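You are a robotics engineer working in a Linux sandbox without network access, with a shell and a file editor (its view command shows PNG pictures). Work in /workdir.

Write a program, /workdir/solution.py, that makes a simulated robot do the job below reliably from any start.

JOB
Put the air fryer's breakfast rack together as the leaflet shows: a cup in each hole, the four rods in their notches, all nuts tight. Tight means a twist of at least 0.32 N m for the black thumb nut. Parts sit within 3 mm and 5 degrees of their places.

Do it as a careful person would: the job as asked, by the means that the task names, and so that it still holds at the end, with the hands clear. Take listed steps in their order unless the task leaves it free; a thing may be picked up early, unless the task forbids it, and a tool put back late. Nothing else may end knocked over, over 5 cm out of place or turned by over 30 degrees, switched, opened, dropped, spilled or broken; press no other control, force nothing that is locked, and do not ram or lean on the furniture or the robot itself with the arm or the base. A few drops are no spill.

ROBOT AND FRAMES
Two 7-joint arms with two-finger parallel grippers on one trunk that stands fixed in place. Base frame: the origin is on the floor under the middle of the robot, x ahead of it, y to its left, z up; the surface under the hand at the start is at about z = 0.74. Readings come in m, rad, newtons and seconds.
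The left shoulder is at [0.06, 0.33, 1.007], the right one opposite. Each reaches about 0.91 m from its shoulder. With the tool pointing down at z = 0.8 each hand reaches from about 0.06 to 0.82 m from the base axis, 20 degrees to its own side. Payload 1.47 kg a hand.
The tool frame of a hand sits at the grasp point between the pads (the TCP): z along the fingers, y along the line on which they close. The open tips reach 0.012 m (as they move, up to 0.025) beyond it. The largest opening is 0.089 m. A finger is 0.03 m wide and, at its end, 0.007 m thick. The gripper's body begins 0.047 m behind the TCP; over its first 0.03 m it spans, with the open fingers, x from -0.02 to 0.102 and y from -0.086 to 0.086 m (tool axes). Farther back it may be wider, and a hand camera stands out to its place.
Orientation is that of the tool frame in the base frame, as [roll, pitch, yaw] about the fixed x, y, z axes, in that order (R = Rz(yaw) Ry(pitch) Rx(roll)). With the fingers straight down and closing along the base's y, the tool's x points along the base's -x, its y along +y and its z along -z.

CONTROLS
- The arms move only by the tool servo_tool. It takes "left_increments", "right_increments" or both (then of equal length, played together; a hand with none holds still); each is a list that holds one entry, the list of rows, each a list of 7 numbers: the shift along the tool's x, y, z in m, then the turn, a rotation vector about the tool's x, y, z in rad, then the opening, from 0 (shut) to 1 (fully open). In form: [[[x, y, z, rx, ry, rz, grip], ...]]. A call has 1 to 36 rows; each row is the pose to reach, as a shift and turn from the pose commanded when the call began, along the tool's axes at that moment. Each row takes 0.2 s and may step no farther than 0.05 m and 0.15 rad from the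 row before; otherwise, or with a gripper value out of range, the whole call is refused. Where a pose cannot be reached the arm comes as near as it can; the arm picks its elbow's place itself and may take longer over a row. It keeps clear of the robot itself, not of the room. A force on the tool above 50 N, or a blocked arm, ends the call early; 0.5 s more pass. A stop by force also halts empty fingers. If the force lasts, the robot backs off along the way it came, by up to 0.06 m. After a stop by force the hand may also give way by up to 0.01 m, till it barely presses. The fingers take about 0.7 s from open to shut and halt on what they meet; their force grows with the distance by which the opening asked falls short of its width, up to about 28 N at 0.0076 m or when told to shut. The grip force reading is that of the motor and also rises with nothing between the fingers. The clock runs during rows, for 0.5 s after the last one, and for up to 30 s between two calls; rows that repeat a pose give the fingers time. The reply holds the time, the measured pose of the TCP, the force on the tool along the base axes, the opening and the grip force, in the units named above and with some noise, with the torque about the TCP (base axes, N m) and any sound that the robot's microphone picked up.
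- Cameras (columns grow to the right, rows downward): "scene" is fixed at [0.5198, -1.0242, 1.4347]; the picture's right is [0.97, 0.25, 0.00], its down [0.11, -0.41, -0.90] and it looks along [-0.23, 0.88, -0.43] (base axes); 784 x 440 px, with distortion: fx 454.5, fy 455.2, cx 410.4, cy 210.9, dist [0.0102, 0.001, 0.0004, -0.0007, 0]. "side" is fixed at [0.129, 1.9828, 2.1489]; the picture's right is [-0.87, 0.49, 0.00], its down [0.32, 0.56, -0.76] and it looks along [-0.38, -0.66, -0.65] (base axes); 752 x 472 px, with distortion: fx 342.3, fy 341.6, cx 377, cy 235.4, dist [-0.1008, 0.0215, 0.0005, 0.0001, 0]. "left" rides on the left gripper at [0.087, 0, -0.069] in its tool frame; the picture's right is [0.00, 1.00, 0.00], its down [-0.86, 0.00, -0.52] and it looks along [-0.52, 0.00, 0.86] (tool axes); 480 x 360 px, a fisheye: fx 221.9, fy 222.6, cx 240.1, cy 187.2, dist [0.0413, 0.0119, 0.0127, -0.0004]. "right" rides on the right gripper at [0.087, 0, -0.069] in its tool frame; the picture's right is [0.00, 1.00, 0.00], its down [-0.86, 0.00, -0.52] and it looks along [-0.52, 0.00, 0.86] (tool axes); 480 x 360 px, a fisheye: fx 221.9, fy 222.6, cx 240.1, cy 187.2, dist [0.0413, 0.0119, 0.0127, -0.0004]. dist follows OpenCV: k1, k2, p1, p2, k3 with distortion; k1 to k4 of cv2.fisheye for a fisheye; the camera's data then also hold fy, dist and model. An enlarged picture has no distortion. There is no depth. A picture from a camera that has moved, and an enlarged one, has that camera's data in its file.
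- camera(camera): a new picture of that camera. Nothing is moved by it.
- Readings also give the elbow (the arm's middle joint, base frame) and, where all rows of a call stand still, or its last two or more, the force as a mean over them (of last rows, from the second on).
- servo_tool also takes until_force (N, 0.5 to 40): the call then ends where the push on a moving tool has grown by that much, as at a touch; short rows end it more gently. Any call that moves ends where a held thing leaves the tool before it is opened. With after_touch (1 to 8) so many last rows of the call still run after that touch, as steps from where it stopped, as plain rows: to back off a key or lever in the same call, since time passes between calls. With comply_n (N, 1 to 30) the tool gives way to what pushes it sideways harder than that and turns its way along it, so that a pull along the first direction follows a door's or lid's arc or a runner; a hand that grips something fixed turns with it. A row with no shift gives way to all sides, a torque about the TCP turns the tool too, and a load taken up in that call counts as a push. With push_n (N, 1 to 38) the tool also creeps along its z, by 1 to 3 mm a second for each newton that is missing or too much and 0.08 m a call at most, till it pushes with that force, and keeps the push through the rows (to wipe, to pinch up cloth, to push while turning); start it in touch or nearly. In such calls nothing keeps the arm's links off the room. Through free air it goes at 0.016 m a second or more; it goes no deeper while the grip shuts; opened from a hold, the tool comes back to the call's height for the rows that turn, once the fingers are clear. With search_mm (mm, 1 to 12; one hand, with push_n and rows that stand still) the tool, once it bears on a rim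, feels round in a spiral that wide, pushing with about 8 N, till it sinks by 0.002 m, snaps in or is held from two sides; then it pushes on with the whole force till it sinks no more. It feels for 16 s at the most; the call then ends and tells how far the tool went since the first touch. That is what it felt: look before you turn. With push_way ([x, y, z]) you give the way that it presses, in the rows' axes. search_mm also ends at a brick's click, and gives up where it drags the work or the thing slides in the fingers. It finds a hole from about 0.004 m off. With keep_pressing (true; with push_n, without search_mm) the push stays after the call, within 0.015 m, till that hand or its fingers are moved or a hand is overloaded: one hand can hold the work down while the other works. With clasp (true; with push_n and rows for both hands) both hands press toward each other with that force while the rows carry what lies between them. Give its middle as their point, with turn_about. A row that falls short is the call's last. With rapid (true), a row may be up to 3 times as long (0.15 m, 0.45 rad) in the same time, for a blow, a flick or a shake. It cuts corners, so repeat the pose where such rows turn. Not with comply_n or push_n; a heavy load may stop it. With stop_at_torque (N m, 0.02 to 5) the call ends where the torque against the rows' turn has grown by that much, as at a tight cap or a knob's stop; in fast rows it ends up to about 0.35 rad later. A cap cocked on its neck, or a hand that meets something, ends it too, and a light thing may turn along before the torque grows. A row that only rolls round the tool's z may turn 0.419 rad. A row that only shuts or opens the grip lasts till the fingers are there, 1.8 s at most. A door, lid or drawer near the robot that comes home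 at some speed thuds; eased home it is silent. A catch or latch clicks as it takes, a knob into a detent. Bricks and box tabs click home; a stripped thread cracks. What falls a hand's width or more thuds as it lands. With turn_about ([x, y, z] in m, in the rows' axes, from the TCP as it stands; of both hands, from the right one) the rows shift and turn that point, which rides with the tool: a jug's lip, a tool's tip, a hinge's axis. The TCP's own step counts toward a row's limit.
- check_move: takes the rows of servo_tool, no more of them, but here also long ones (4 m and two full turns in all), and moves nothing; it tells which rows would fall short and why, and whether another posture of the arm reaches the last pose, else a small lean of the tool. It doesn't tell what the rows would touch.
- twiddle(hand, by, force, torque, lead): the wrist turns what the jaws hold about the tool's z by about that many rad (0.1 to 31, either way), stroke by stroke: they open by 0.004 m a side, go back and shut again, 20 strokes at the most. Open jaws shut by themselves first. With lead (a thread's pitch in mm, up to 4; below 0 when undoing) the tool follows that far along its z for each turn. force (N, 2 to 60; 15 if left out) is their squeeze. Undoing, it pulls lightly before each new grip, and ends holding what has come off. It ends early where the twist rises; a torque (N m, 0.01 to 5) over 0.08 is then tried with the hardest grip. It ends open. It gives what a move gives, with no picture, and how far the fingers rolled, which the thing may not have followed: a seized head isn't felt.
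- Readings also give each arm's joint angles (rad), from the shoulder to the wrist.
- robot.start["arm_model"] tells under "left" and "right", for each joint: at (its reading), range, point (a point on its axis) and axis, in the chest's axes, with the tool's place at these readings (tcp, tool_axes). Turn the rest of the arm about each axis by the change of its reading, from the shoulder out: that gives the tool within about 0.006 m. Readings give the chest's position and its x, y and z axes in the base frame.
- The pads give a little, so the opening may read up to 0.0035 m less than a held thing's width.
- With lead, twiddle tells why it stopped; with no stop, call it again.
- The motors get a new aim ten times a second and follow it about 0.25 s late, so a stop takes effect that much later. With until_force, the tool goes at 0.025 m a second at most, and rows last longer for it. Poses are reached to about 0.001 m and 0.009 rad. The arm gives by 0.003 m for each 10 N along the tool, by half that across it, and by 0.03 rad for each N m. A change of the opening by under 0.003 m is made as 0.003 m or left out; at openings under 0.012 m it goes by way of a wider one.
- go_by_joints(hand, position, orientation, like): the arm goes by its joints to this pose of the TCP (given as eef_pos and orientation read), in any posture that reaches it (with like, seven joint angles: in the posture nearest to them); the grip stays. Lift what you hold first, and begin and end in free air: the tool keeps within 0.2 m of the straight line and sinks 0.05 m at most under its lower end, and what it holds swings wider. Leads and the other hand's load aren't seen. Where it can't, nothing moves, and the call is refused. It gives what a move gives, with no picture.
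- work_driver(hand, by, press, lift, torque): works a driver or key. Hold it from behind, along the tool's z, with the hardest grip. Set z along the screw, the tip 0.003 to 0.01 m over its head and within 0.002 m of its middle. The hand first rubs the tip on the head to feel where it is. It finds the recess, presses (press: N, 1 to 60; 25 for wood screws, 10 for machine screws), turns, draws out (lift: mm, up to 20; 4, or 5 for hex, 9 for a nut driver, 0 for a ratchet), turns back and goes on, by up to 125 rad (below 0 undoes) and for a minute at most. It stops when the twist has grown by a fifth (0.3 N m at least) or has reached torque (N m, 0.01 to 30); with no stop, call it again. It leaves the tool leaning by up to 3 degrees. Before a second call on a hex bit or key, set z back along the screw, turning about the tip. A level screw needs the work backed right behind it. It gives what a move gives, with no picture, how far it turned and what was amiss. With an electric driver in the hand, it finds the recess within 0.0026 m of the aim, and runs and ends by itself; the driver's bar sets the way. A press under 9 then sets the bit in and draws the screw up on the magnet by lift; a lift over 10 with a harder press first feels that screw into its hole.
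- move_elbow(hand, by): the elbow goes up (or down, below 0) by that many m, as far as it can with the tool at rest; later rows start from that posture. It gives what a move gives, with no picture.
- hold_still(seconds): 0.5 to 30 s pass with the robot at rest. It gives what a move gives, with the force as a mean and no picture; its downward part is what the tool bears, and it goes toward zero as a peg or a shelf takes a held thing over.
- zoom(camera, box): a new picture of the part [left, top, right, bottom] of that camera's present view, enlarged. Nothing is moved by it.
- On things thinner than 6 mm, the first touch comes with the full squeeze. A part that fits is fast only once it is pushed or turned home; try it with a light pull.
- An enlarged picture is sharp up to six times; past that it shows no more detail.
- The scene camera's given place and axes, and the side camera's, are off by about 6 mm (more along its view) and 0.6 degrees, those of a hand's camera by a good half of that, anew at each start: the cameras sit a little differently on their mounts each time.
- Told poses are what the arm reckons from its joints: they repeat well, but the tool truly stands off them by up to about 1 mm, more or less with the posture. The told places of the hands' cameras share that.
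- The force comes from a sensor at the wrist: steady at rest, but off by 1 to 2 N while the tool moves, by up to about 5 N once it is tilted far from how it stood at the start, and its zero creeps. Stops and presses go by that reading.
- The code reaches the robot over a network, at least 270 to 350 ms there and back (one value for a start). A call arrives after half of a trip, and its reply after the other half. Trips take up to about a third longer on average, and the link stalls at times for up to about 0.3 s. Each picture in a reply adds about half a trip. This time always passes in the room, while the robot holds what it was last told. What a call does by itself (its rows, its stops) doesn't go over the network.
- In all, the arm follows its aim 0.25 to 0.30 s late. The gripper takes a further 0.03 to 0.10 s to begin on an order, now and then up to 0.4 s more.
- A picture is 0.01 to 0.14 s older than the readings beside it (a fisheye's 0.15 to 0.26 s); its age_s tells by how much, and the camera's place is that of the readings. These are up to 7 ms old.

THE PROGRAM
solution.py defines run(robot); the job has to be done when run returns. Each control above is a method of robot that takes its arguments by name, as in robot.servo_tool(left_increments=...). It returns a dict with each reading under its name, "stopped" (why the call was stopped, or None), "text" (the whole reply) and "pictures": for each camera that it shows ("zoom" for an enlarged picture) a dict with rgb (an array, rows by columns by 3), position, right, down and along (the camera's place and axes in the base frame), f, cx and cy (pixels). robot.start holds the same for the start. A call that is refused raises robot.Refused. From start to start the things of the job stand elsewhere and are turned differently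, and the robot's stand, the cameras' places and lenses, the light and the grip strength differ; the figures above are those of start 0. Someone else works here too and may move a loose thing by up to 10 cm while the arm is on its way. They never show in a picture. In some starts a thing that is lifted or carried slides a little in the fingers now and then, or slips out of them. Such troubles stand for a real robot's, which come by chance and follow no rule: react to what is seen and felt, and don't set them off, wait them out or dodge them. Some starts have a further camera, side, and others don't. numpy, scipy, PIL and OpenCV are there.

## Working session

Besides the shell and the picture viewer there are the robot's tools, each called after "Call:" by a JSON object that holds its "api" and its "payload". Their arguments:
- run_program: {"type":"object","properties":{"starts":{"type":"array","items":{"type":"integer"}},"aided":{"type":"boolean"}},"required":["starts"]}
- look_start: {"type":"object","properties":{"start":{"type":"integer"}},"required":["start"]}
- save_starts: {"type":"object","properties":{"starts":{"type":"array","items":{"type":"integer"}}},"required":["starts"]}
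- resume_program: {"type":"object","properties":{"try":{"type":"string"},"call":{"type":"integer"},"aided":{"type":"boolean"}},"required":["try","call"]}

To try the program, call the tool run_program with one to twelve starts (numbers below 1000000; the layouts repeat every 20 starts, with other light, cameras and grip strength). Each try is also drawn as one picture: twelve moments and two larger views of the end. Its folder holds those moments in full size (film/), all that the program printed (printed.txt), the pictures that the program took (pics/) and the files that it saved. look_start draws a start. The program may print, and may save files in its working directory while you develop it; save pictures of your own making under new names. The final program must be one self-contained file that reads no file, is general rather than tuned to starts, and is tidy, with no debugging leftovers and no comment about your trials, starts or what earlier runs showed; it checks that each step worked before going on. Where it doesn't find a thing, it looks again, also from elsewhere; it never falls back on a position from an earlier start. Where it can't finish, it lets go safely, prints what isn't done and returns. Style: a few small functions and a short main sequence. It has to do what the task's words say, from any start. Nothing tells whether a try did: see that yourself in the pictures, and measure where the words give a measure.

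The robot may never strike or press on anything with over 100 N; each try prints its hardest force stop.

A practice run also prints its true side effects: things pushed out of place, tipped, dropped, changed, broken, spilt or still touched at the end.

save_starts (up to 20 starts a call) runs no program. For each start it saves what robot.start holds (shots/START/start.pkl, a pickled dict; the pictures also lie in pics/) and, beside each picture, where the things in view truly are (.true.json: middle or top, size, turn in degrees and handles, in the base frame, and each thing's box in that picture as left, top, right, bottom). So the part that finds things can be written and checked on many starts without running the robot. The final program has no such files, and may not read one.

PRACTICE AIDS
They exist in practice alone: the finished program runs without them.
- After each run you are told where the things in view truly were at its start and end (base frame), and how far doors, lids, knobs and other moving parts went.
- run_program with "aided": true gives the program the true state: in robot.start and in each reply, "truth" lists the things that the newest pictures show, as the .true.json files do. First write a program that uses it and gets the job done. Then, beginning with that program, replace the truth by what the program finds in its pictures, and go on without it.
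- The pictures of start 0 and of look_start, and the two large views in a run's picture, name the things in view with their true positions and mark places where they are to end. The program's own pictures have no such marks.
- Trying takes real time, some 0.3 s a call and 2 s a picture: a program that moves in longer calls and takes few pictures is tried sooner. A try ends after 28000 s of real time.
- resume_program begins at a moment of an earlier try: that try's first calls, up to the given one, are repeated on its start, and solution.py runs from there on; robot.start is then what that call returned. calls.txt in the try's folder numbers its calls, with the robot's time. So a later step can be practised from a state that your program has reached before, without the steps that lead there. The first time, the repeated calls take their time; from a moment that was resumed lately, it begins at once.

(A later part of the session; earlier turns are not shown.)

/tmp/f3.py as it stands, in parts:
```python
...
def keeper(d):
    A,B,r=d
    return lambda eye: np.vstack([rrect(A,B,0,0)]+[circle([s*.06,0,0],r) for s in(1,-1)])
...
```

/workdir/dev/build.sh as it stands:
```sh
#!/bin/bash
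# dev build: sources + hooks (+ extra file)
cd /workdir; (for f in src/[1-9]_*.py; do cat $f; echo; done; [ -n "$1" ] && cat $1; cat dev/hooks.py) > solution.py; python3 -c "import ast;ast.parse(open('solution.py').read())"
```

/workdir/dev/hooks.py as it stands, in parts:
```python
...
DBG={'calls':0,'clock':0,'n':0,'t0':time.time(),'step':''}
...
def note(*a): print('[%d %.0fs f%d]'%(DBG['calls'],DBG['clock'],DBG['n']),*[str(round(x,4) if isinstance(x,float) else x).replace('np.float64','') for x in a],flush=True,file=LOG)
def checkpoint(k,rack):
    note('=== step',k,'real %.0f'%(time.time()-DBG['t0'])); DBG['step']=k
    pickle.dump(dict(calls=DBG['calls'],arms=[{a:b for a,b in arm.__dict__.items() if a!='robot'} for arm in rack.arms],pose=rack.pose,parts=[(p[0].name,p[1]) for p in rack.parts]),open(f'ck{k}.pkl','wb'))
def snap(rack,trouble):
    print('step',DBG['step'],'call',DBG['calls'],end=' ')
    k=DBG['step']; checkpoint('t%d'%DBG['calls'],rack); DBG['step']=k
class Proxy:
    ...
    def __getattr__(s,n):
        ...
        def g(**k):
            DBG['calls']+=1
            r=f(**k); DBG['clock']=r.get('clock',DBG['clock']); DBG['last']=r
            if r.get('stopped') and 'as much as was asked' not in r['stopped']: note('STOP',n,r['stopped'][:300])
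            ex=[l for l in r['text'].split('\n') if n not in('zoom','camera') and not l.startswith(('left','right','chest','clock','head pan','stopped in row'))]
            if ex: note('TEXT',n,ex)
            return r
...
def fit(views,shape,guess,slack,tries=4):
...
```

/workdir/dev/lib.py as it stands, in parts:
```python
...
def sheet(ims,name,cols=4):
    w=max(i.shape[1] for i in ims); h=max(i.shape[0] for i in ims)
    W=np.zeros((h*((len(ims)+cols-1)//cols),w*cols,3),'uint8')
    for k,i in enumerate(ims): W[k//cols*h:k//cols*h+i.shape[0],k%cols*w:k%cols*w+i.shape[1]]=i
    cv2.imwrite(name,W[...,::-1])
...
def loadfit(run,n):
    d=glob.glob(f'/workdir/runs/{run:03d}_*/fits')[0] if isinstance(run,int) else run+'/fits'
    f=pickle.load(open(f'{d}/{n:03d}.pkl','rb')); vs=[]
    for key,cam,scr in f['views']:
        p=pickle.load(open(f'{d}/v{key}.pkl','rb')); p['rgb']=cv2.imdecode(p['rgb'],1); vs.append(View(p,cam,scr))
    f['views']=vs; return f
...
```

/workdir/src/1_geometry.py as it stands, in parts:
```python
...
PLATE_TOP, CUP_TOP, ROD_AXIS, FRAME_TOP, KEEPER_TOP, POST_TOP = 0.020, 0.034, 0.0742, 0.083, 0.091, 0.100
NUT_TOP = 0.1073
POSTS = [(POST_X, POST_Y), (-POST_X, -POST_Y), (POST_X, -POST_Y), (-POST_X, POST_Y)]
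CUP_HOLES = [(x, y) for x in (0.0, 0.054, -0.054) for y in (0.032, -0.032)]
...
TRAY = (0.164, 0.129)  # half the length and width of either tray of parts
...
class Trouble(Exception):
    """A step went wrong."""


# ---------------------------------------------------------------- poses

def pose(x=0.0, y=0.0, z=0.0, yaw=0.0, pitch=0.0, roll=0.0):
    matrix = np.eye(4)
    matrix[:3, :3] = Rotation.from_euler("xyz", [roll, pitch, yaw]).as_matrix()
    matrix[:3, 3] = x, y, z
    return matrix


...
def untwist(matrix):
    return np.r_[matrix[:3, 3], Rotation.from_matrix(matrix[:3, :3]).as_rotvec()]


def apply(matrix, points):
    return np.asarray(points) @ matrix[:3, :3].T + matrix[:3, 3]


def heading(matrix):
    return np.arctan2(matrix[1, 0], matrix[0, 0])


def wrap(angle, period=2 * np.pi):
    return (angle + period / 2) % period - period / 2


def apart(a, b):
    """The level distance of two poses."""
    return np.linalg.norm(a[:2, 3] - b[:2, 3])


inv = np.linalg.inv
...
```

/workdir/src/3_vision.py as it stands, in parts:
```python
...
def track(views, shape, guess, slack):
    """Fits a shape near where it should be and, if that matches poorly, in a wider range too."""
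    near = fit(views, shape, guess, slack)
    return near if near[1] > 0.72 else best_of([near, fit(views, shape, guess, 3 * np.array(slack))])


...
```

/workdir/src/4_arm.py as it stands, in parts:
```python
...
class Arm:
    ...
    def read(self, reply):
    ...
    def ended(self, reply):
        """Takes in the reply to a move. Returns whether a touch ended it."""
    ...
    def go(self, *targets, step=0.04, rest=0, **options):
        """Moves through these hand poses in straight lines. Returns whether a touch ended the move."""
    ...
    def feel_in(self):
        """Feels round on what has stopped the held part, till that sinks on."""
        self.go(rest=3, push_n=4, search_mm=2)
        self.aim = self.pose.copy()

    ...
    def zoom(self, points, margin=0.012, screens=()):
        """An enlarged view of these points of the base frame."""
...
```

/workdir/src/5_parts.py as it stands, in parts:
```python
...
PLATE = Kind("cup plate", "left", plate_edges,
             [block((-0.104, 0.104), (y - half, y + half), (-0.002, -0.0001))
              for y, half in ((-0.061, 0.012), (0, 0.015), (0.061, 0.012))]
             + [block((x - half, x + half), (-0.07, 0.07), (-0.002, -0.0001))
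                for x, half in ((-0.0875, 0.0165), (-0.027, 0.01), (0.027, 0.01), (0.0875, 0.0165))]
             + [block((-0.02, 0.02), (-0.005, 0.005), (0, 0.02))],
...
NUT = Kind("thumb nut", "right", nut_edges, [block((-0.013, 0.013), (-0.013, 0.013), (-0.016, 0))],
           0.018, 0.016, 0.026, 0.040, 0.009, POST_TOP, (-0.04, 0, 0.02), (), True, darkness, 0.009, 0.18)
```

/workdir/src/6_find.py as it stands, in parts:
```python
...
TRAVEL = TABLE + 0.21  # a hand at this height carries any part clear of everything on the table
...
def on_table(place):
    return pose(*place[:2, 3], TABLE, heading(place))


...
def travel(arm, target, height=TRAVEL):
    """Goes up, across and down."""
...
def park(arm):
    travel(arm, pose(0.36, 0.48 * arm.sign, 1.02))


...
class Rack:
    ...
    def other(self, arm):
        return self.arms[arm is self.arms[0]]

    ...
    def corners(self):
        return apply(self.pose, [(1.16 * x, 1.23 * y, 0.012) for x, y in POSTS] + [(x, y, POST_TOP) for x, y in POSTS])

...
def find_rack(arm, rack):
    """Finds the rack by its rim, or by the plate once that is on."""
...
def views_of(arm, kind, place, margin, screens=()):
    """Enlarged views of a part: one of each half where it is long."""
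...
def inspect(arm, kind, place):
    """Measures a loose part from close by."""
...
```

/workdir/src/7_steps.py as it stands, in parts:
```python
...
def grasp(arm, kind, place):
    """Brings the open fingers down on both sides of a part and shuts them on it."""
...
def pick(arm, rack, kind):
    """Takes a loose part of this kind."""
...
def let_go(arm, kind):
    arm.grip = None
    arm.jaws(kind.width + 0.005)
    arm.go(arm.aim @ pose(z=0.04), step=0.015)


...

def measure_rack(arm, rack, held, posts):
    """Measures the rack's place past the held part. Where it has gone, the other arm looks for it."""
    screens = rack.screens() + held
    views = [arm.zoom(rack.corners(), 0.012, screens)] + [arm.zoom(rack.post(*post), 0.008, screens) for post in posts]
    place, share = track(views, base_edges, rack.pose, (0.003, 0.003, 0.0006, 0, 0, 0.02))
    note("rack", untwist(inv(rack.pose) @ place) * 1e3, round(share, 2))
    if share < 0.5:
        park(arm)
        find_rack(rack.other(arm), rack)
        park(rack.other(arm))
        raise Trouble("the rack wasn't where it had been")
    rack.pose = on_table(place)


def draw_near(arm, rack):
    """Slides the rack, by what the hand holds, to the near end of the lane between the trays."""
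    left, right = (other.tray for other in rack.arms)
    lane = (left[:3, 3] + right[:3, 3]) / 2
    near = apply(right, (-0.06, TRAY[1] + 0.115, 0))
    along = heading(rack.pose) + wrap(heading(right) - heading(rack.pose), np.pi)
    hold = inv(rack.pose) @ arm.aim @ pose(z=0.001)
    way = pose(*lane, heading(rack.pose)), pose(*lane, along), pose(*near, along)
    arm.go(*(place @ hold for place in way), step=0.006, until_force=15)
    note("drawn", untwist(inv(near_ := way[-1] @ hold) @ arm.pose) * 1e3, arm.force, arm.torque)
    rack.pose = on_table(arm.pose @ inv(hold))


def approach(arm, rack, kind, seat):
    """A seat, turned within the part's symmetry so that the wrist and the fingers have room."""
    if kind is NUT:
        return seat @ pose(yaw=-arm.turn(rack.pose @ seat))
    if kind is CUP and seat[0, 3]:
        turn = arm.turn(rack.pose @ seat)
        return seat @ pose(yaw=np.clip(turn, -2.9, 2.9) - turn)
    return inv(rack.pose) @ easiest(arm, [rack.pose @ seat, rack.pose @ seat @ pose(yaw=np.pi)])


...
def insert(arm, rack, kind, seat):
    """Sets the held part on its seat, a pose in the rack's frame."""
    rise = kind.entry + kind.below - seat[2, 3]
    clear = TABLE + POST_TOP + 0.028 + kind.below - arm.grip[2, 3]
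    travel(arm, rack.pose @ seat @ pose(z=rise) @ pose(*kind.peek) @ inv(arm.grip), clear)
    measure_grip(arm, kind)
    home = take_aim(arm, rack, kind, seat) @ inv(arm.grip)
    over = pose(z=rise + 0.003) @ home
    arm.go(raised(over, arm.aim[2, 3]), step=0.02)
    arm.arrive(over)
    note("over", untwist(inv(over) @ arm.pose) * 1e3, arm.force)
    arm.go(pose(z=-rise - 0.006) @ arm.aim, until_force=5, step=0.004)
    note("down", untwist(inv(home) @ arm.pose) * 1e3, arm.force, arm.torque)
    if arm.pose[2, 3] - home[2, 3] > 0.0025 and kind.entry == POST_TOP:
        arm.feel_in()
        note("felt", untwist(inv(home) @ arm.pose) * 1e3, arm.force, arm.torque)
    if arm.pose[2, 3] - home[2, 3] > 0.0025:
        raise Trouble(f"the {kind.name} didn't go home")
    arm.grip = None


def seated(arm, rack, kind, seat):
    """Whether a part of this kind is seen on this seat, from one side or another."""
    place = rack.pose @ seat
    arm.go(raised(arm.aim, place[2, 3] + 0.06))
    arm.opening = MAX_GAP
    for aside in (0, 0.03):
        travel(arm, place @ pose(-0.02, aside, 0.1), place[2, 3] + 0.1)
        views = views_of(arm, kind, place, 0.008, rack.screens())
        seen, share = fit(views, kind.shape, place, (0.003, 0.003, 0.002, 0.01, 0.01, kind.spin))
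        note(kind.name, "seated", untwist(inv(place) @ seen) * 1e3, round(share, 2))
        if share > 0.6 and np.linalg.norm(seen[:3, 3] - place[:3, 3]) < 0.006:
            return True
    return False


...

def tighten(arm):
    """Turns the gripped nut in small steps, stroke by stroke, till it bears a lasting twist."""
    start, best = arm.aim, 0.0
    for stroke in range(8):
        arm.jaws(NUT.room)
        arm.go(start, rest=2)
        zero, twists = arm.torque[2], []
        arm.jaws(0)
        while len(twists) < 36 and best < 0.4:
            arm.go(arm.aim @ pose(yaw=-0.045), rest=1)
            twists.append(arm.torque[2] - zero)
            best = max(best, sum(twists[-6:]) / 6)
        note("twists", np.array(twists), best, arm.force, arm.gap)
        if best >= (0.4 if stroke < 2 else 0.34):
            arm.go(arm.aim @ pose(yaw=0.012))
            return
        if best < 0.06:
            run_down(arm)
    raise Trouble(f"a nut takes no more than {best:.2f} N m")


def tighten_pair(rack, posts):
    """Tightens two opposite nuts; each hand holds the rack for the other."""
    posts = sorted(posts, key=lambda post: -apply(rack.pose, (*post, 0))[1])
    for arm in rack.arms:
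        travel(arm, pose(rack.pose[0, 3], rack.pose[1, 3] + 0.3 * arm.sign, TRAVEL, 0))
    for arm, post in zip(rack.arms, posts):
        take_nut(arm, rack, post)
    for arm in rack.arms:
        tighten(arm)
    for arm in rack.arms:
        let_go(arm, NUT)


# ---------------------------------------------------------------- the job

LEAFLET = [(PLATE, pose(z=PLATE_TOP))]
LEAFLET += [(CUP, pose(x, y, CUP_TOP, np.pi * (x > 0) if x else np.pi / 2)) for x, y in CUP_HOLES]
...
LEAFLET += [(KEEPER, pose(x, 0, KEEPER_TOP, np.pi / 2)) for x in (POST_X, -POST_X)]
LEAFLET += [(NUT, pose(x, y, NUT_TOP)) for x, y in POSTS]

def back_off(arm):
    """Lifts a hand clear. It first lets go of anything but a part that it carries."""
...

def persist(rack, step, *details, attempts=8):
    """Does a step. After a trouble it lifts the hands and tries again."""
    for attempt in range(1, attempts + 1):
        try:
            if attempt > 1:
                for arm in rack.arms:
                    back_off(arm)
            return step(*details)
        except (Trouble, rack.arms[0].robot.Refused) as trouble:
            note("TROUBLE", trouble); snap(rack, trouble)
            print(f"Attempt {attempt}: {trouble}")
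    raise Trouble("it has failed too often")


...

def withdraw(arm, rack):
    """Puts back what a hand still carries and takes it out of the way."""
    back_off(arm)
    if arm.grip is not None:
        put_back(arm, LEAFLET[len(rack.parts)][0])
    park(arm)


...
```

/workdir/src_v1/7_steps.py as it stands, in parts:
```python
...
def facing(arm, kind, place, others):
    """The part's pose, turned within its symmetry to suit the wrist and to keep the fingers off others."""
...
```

```bash
cd /workdir && ls runs/029_start29/pics | sed -n 1,3p; ls runs/029_start29/pics | wc -l; python3 - <<'E'
exec(open('/workdir/dev/lib.py').read())
ims=[]
for r,ns in (('029_start29',(132,136,133)),('029_start31',(111,113))):
    for n in ns:
        f=loadfit('/workdir/runs/'+r,n)
        for v in f['views']: ims.append((255*(v.picture['rgb']/255.)**.7).astype('uint8'))
sheet(ims,'/tmp/a.png',4)
E
grep -h "grip \[" runs/029_start*/log.txt | awk '{print}' | python3 -c "
import sys,re
for l in sys.stdin:
    v=[float(x) for x in re.findall(r'-?\d+\.\d*',l.split('grip')[1])]
    if abs(v[2])>2.3 or abs(v[0])>3.2 or abs(v[4])>40: print(l.strip())
"
```

```text
000_left.json
000_left.png
000_right.json
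618
[185 311s f84] grip [ 11.31   0.04  -1.21  -3.61 -19.96   0.6 ] 0.23 0.0344
[623 1237s f181] grip [ -0.67   0.43  -0.43  -3.8   41.62 170.3 ] 0.93 0.0256
[636 1270s f184] grip [ -0.     0.33   0.41  -5.24  81.53 178.61] 0.96 0.0256
[649 1303s f187] grip [ -0.18   0.46   0.51  -5.87 107.72 188.61] 0.93 0.0256
[662 1335s f190] grip [  -0.03    0.29    0.46  -25.85  116.04 -152.57] 0.97 0.0256
[675 1368s f193] grip [   0.12    0.35    0.67  -30.36  143.4  -140.59] 0.98 0.0256
[688 1401s f196] grip [   0.02    0.28    0.37  -29.93  150.38 -134.34] 0.96 0.0253
[649 1239s f182] grip [  -0.45    0.16    0.31    4.33   44.14 -167.04] 0.97 0.0243
[662 1272s f185] grip [  -0.62    0.27    0.27    5.47   49.94 -177.08] 0.97 0.0243
[122 202s f67] grip [  0.45  -0.96  -0.22  -0.07 -66.28   1.1 ] 0.71 0.0356
[58 104s f47] grip [  1.96   0.9  -12.99  -0.95  -1.96   1.11] 0.85 0.012
```

View /tmp/a.png

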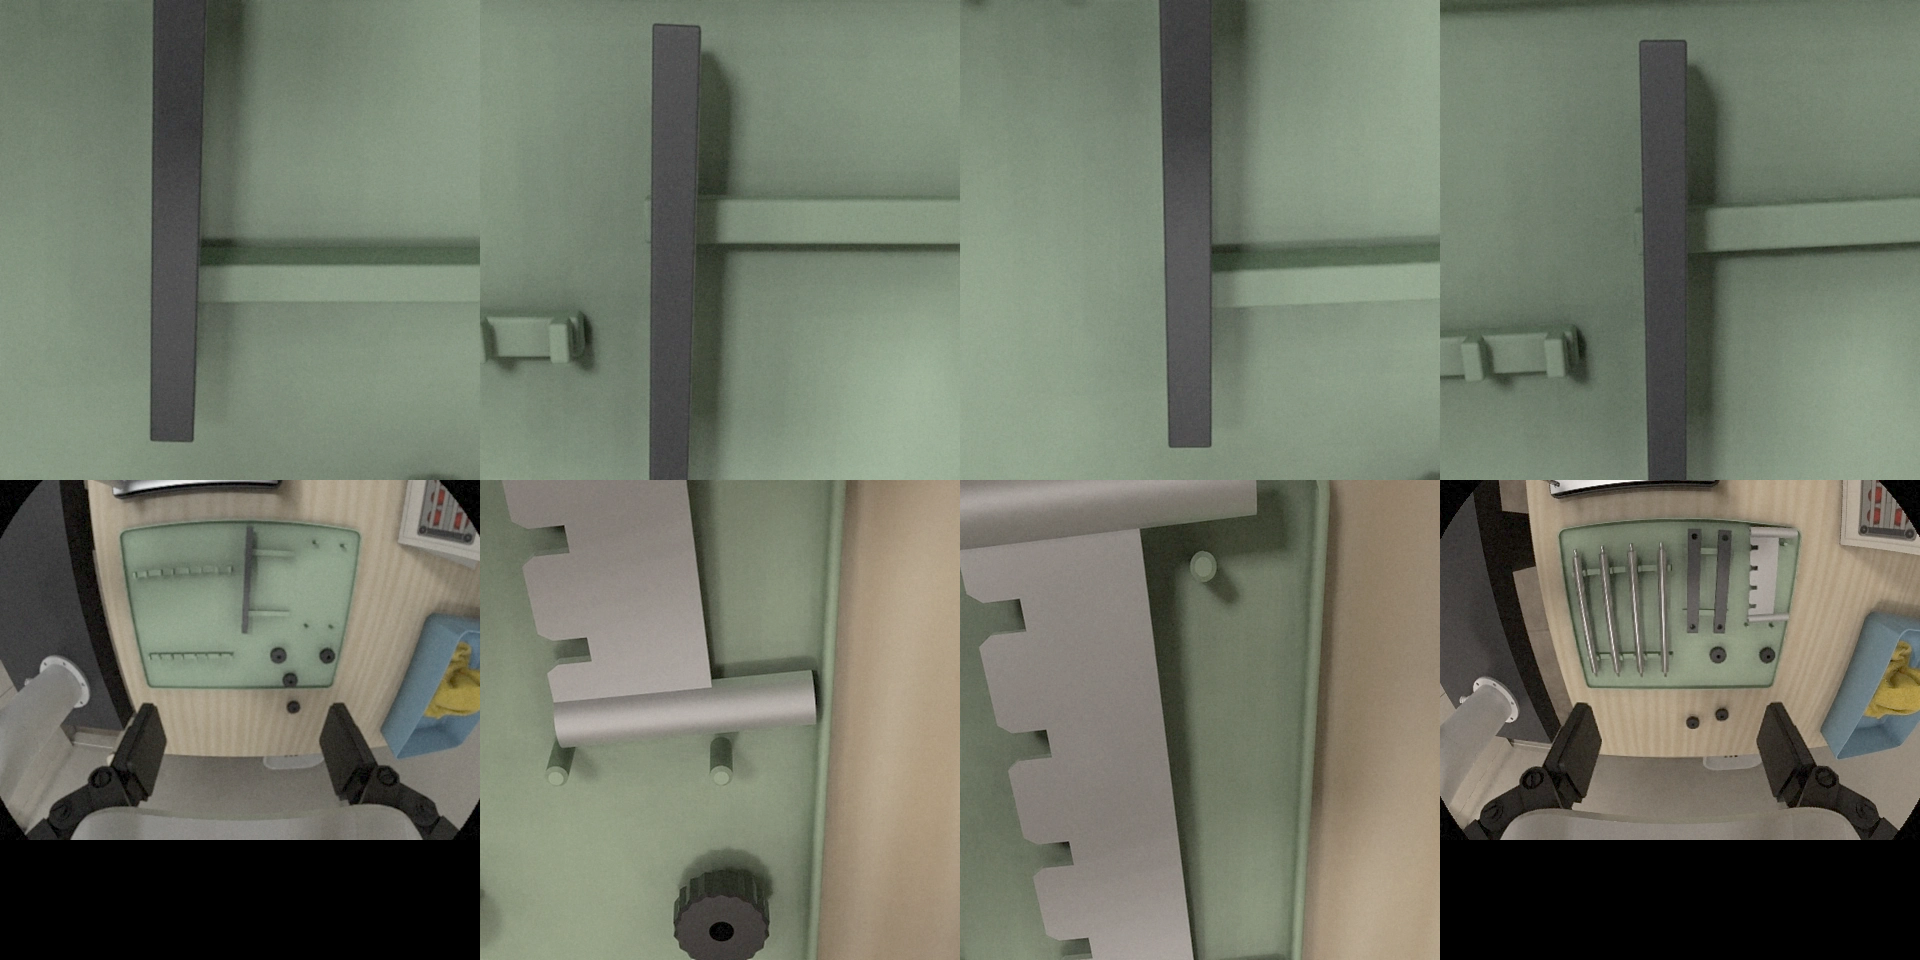

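```bash
cd /workdir && python3 - <<'E'
def sub(f,a,b,n=1):
    s=open(f).read(); assert a in s,(f,a); open(f,'w').write(s.replace(a,b,n))
def between(f,a,b,new):
    s=open(f).read(); i=s.index(a); j=s.index(b,i) if b else len(s); open(f,'w').write(s[:i]+new+s[j:])
F='src/7_steps.py'
sub('src/1_geometry.py','''    """A step went wrong."""
''','''    """A step went wrong."""


class RackLost(Trouble):
    """The rack isn't where it was."""
''')
sub('src/1_geometry.py','NUT_TOP = 0.1073\n','NUT_TOP, NUT_LOOSE = 0.1073, 0.111\n')
between(F,'def measure_rack','def draw_near','''def measure_rack(arm, rack, held, posts):
    """Measures the rack's place past the held part."""
    screens = rack.screens() + held
    views = [arm.zoom(rack.corners(), 0.012, screens)] + [arm.zoom(rack.post(*post), 0.008, screens) for post in posts]
    place, share = track(views, base_edges, rack.pose, (0.003, 0.003, 0.0006, 0, 0, 0.02))
    note("rack", untwist(inv(rack.pose) @ place) * 1e3, round(share, 2))
    if share < 0.5:
        raise RackLost("the rack isn't where it was")
    rack.pose = on_table(place)


''')
between(F,'def draw_near','def approach','')
between(F,'    arm.go(pose(z=-rise - 0.006)','def seated','''    press_home(arm, kind, home[2, 3])


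def press_home(arm, kind, height):
    """Lowers the hand to this height. A part that catches on the posts is pushed, then felt round."""
    for force in (5, 10, 10) if kind.entry == POST_TOP else (5,):
        arm.go(pose(z=height - 0.003 - arm.aim[2, 3]) @ arm.aim, until_force=force, step=0.004)
        note("down", force, (arm.pose[2, 3] - height) * 1e3, arm.force, arm.torque)
        if force > 5 and arm.pose[2, 3] > height + 0.0025:
            before = arm.pose
            arm.feel_in()
            note("felt", (arm.pose[2, 3] - height) * 1e3, untwist(inv(before) @ arm.pose) * 1e3, arm.force, arm.torque)
        if arm.pose[2, 3] < height + 0.0025:
            return
    raise Trouble(f"the {kind.name} didn't go home")


''')
between(F,'        seen, share = fit(views, kind.shape, place, (0.003, 0.003, 0.002','def tighten(arm)','''        seen, share = track(views, kind.shape, place, (0.004, 0.004, 0.001, 0.005, 0.005, kind.spin))
        note(kind.name, "seated", untwist(inv(place) @ seen) * 1e3, round(share, 2))
        if share > 0.65 and apart(seen, place) < 0.012 and abs(seen[2, 3] - place[2, 3]) < 0.004:
            return True
    return False


def add_part(arm, rack, kind, seat):
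    """Brings a part onto its seat, going on from where an earlier attempt ended."""
    if arm.source is None:
        pick(arm, rack, kind)
    if arm.grip is not None:
        insert(arm, rack, kind, approach(arm, rack, kind, seat))
        let_go(arm, kind)
    done = seated(arm, rack, kind, approach(arm, rack, kind, seat))
    arm.source = None
    if not done:
        raise Trouble(f"the {kind.name} isn't on its seat")
    rack.parts.append((kind, seat))


def draw_near(arm, rack):
    """Slides the rack, by the plate's handle, to the near end of the lane between the trays."""
    plate = inspect(arm, PLATE, facing(arm, PLATE, rack.pose @ rack.parts[0][1], []))
    if plate is None:
        raise RackLost("the rack isn't where it was")
    grasp(arm, PLATE, plate)
    left, right = (other.tray for other in rack.arms)
    lane, near = (left[:3, 3] + right[:3, 3]) / 2, apply(right, (-0.06, TRAY[1] + 0.115, 0))
    along = heading(plate) + wrap(heading(right) - heading(plate), np.pi)
    hold = inv(on_table(plate)) @ arm.aim
    way = pose(*lane, heading(plate)), pose(*lane, along), pose(*near, along)
    arm.go(*(place @ hold for place in way), step=0.006, until_force=15)
    note("drawn", untwist(inv(way[-1] @ hold) @ arm.pose) * 1e3, arm.force, arm.torque)
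    rack.pose = on_table(arm.pose @ inv(hold))
    let_go(arm, PLATE)


# ---------------------------------------------------------------- nuts

def stand_by(arm, rack):
    travel(arm, pose(rack.pose[0, 3], rack.pose[1, 3] + 0.3 * arm.sign, TRAVEL))


def take_nut(arm, rack, post, height, turn=None):
    """Grips the nut on a post: with this turn of the wrist, or else with the camera away from the rack."""
    place = rack.pose @ pose(*post, height, np.arctan2(post[1], post[0]) + 0.7)
    if turn is None:
        turn = np.clip(wrap(arm.turn(place) - 0.8), -2.0, 2.0) + 0.8
    place = place @ pose(yaw=turn - arm.turn(place))
    arm.opening = NUT.room
    travel(arm, place @ pose(-0.04, 0, 0.075), place[2, 3] + 0.075)
    seen, share = track(views_of(arm, NUT, place, 0.014), nut_edges, place, (0.008, 0.008, 0.001, 0, 0, NUT.spin))
    note("nut", untwist(inv(place) @ seen) * 1e3, share)
    if share < 0.7:
        raise RackLost("a nut is not to be seen on its post")
    rack.pose = pose(*(seen - place)[:2, 3]) @ rack.pose
    grasp(arm, NUT, pose(*seen[:3, 3], heading(place)))


def run_down(arm, rack, post):
    """Screws a nut down its thread till it bears on the keeper."""
    take_nut(arm, rack, post, NUT_LOOSE, 0)
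    start, turned = arm.aim, 0
    for _ in range(4):
        reply = arm.read(arm.robot.twiddle(hand=arm.side, by=14, lead=1, torque=0.15))
        arm.aim, arm.opening = arm.pose.copy(), arm.gap
        turned += reply["fingers rolled"]
        note("run down", turned, untwist(inv(start) @ arm.pose) * 1e3)
        if "torque asked" in (reply["stopped"] or ""):
            return let_go(arm, NUT)
        arm.go(start @ pose(z=-0.001 * min(turned, 25) / (2 * np.pi)), rest=1)
    raise Trouble("a nut doesn't run down its thread")


''')
sub(F,'''        if best < 0.06:
            run_down(arm)
''','')
between(F,'def tighten_pair','# ---------------------------------------------------------------- the job','''def tighten_pair(rack, posts):
    """Screws two opposite nuts down and tightens them; each hand then holds the rack for the other."""
    posts = sorted(posts, key=lambda post: -apply(rack.pose, (*post, 0))[1])
    for arm, post in zip(rack.arms, posts):
        stand_by(rack.other(arm), rack)
        run_down(arm, rack, post)
    stand_by(rack.arms[1], rack)
    for arm, post in zip(rack.arms, posts):
        take_nut(arm, rack, post, NUT_TOP)
    for arm in rack.arms:
        tighten(arm)
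    for arm in rack.arms:
        let_go(arm, NUT)


''')
sub(F,'pose(x, y, NUT_TOP)) for x, y in POSTS]','pose(x, y, NUT_LOOSE)) for x, y in POSTS]')
between(F,'def persist','def withdraw','''def regroup(rack, trouble):
    """Lifts the hands after a trouble, and lets a free one look for the rack if that is lost."""
    for arm in rack.arms:
        back_off(arm)
    if isinstance(trouble, RackLost):
        arm = min(rack.arms, key=lambda arm: arm.grip is not None)
        park(rack.other(arm))
        find_rack(arm, rack)
        park(arm)


def persist(rack, step, *details, attempts=8):
    """Does a step, and tries it again after a trouble."""
    last = None
    for attempt in range(1, attempts + 1):
        try:
            if last:
                regroup(rack, last)
            return step(*details)
        except (Trouble, rack.arms[0].robot.Refused) as trouble:
            note("TROUBLE", trouble); snap(rack, trouble)
            print(f"Attempt {attempt}: {trouble}")
            last = trouble
    raise Trouble("it has failed too often")


def assemble(rack):
    left, right = rack.arms
    for kind, seat in LEAFLET[len(rack.parts):]:
        checkpoint(len(rack.parts), rack)
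        arm = left if kind.side == "left" else right
        if rack.parts and rack.parts[-1][0].side != kind.side:
            persist(rack, park, rack.other(arm))
        persist(rack, add_part, arm, rack, kind, seat)
        if kind is PLATE:
            persist(rack, draw_near, arm, rack)
    checkpoint(19, rack)
    for posts in (POSTS[:2], POSTS[2:]):
        persist(rack, tighten_pair, rack, posts, attempts=4)


''')
sub('dev/hooks.py',"            DBG['calls']+=1\n","            DBG['calls']+=1\n            if DBG['calls']>1500 or time.time()-DBG['t0']>2400: raise RuntimeError('dev guard')\n")
E
grep -n "while " src/*.py; dev/build.sh; grep -h "seated" runs/029_start*/log.txt | awk '{print $4,$5,$NF}' | sort | awk '{k=$1" "$2; if(!(k in n)||n[k]<4){a[k]=a[k]" "$3}; n[k]++} END{for(k in a)print k,n[k],a[k]}'; grep -h " rack \[" runs/029_start*/log.txt | awk '{print $NF}' | sort | head -30 | tr '\n' ' '; echo; grep -h calibrated runs/029_start2[0-4]/log.txt | cut -c1-200; rm -rf runs/029_start23/calls.txt.bak
```

```text
src/4_arm.py:16:        self.grip = None    # that part's pose in the hand, while it is held
src/7_steps.py:218:        while len(twists) < 36 and best < 0.4:
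cup plate 12  0.89 0.92 0.92 0.94
sausage rod 44  0.76 0.78 0.8 0.8
keeper bar 23  0.45 0.46 0.84 0.85
side frame 25  0.28 0.29 0.78 0.81
egg cup 72  0.87 0.88 0.89 0.9
thumb nut 38  0.31 0.37 0.39 0.44
0.43 0.46 0.5 0.52 0.57 0.58 0.59 0.6 0.6 0.62 0.63 0.65 0.65 0.67 0.67 0.68 0.68 0.69 0.7 0.71 0.71 0.71 0.71 0.72 0.72 0.72 0.72 0.73 0.73 0.73 
[17 29s f15] calibrated right [ 3.34  2.1  -3.55  1.9  -5.49  1.27] rms 0.1853 [0.78 0.79 0.74 0.76] [474.11 138.21] -2.9808
[37 66s f33] calibrated left [ 0.04 -4.86  3.76  0.48  3.21 -2.51] rms 0.122 [0.83 0.79 0.81 0.76] [476.1  137.22] -2.8489
[17 28s f15] calibrated right [-2.41  3.38 -2.33  3.55  0.26  3.89] rms 0.1172 [0.82 0.82 0.79 0.84] [551.12  72.66] -73.5244
[37 68s f33] calibrated left [-3.24 -0.73  3.4   3.28  6.21 -1.31] rms 0.3417 [0.83 0.76 0.8  0.75] [550.96  75.02] -73.3192
[17 29s f15] calibrated right [-1.56 -0.67 -2.27  1.48 -0.26  3.25] rms 0.1679 [0.81 0.81 0.74 0.81] [393.32  74.21] 73.6904
[37 68s f33] calibrated left [0.45 0.62 2.65 0.9  3.9  1.37] rms 0.1237 [0.81 0.78 0.82 0.74] [394.68  73.16] 73.7672
[17 28s f15] calibrated right [-0.51  0.5  -1.76  0.16 -0.39  4.03] rms 0.1246 [0.79 0.82 0.8  0.78] [411.   169.02] 2.401
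[37 65s f33] calibrated left [ 1.88 -0.68 -7.26  2.46 -2.28  5.29] rms 0.1211 [0.88 0.81 0.84 0.81] [410.21 171.33] 2.5359
[17 30s f15] calibrated right [-3.94  1.11 -3.63 -0.83  5.27  4.2 ] rms 0.1133 [0.76 0.83 0.81 0.81] [441.83  88.33] 26.0679
[37 69s f33] calibrated left [-0.99  2.38 -3.23  8.31 -3.59  1.29] rms 0.2435 [0.83 0.75 0.75 0.81] [442.8   87.49] 26.0842
```

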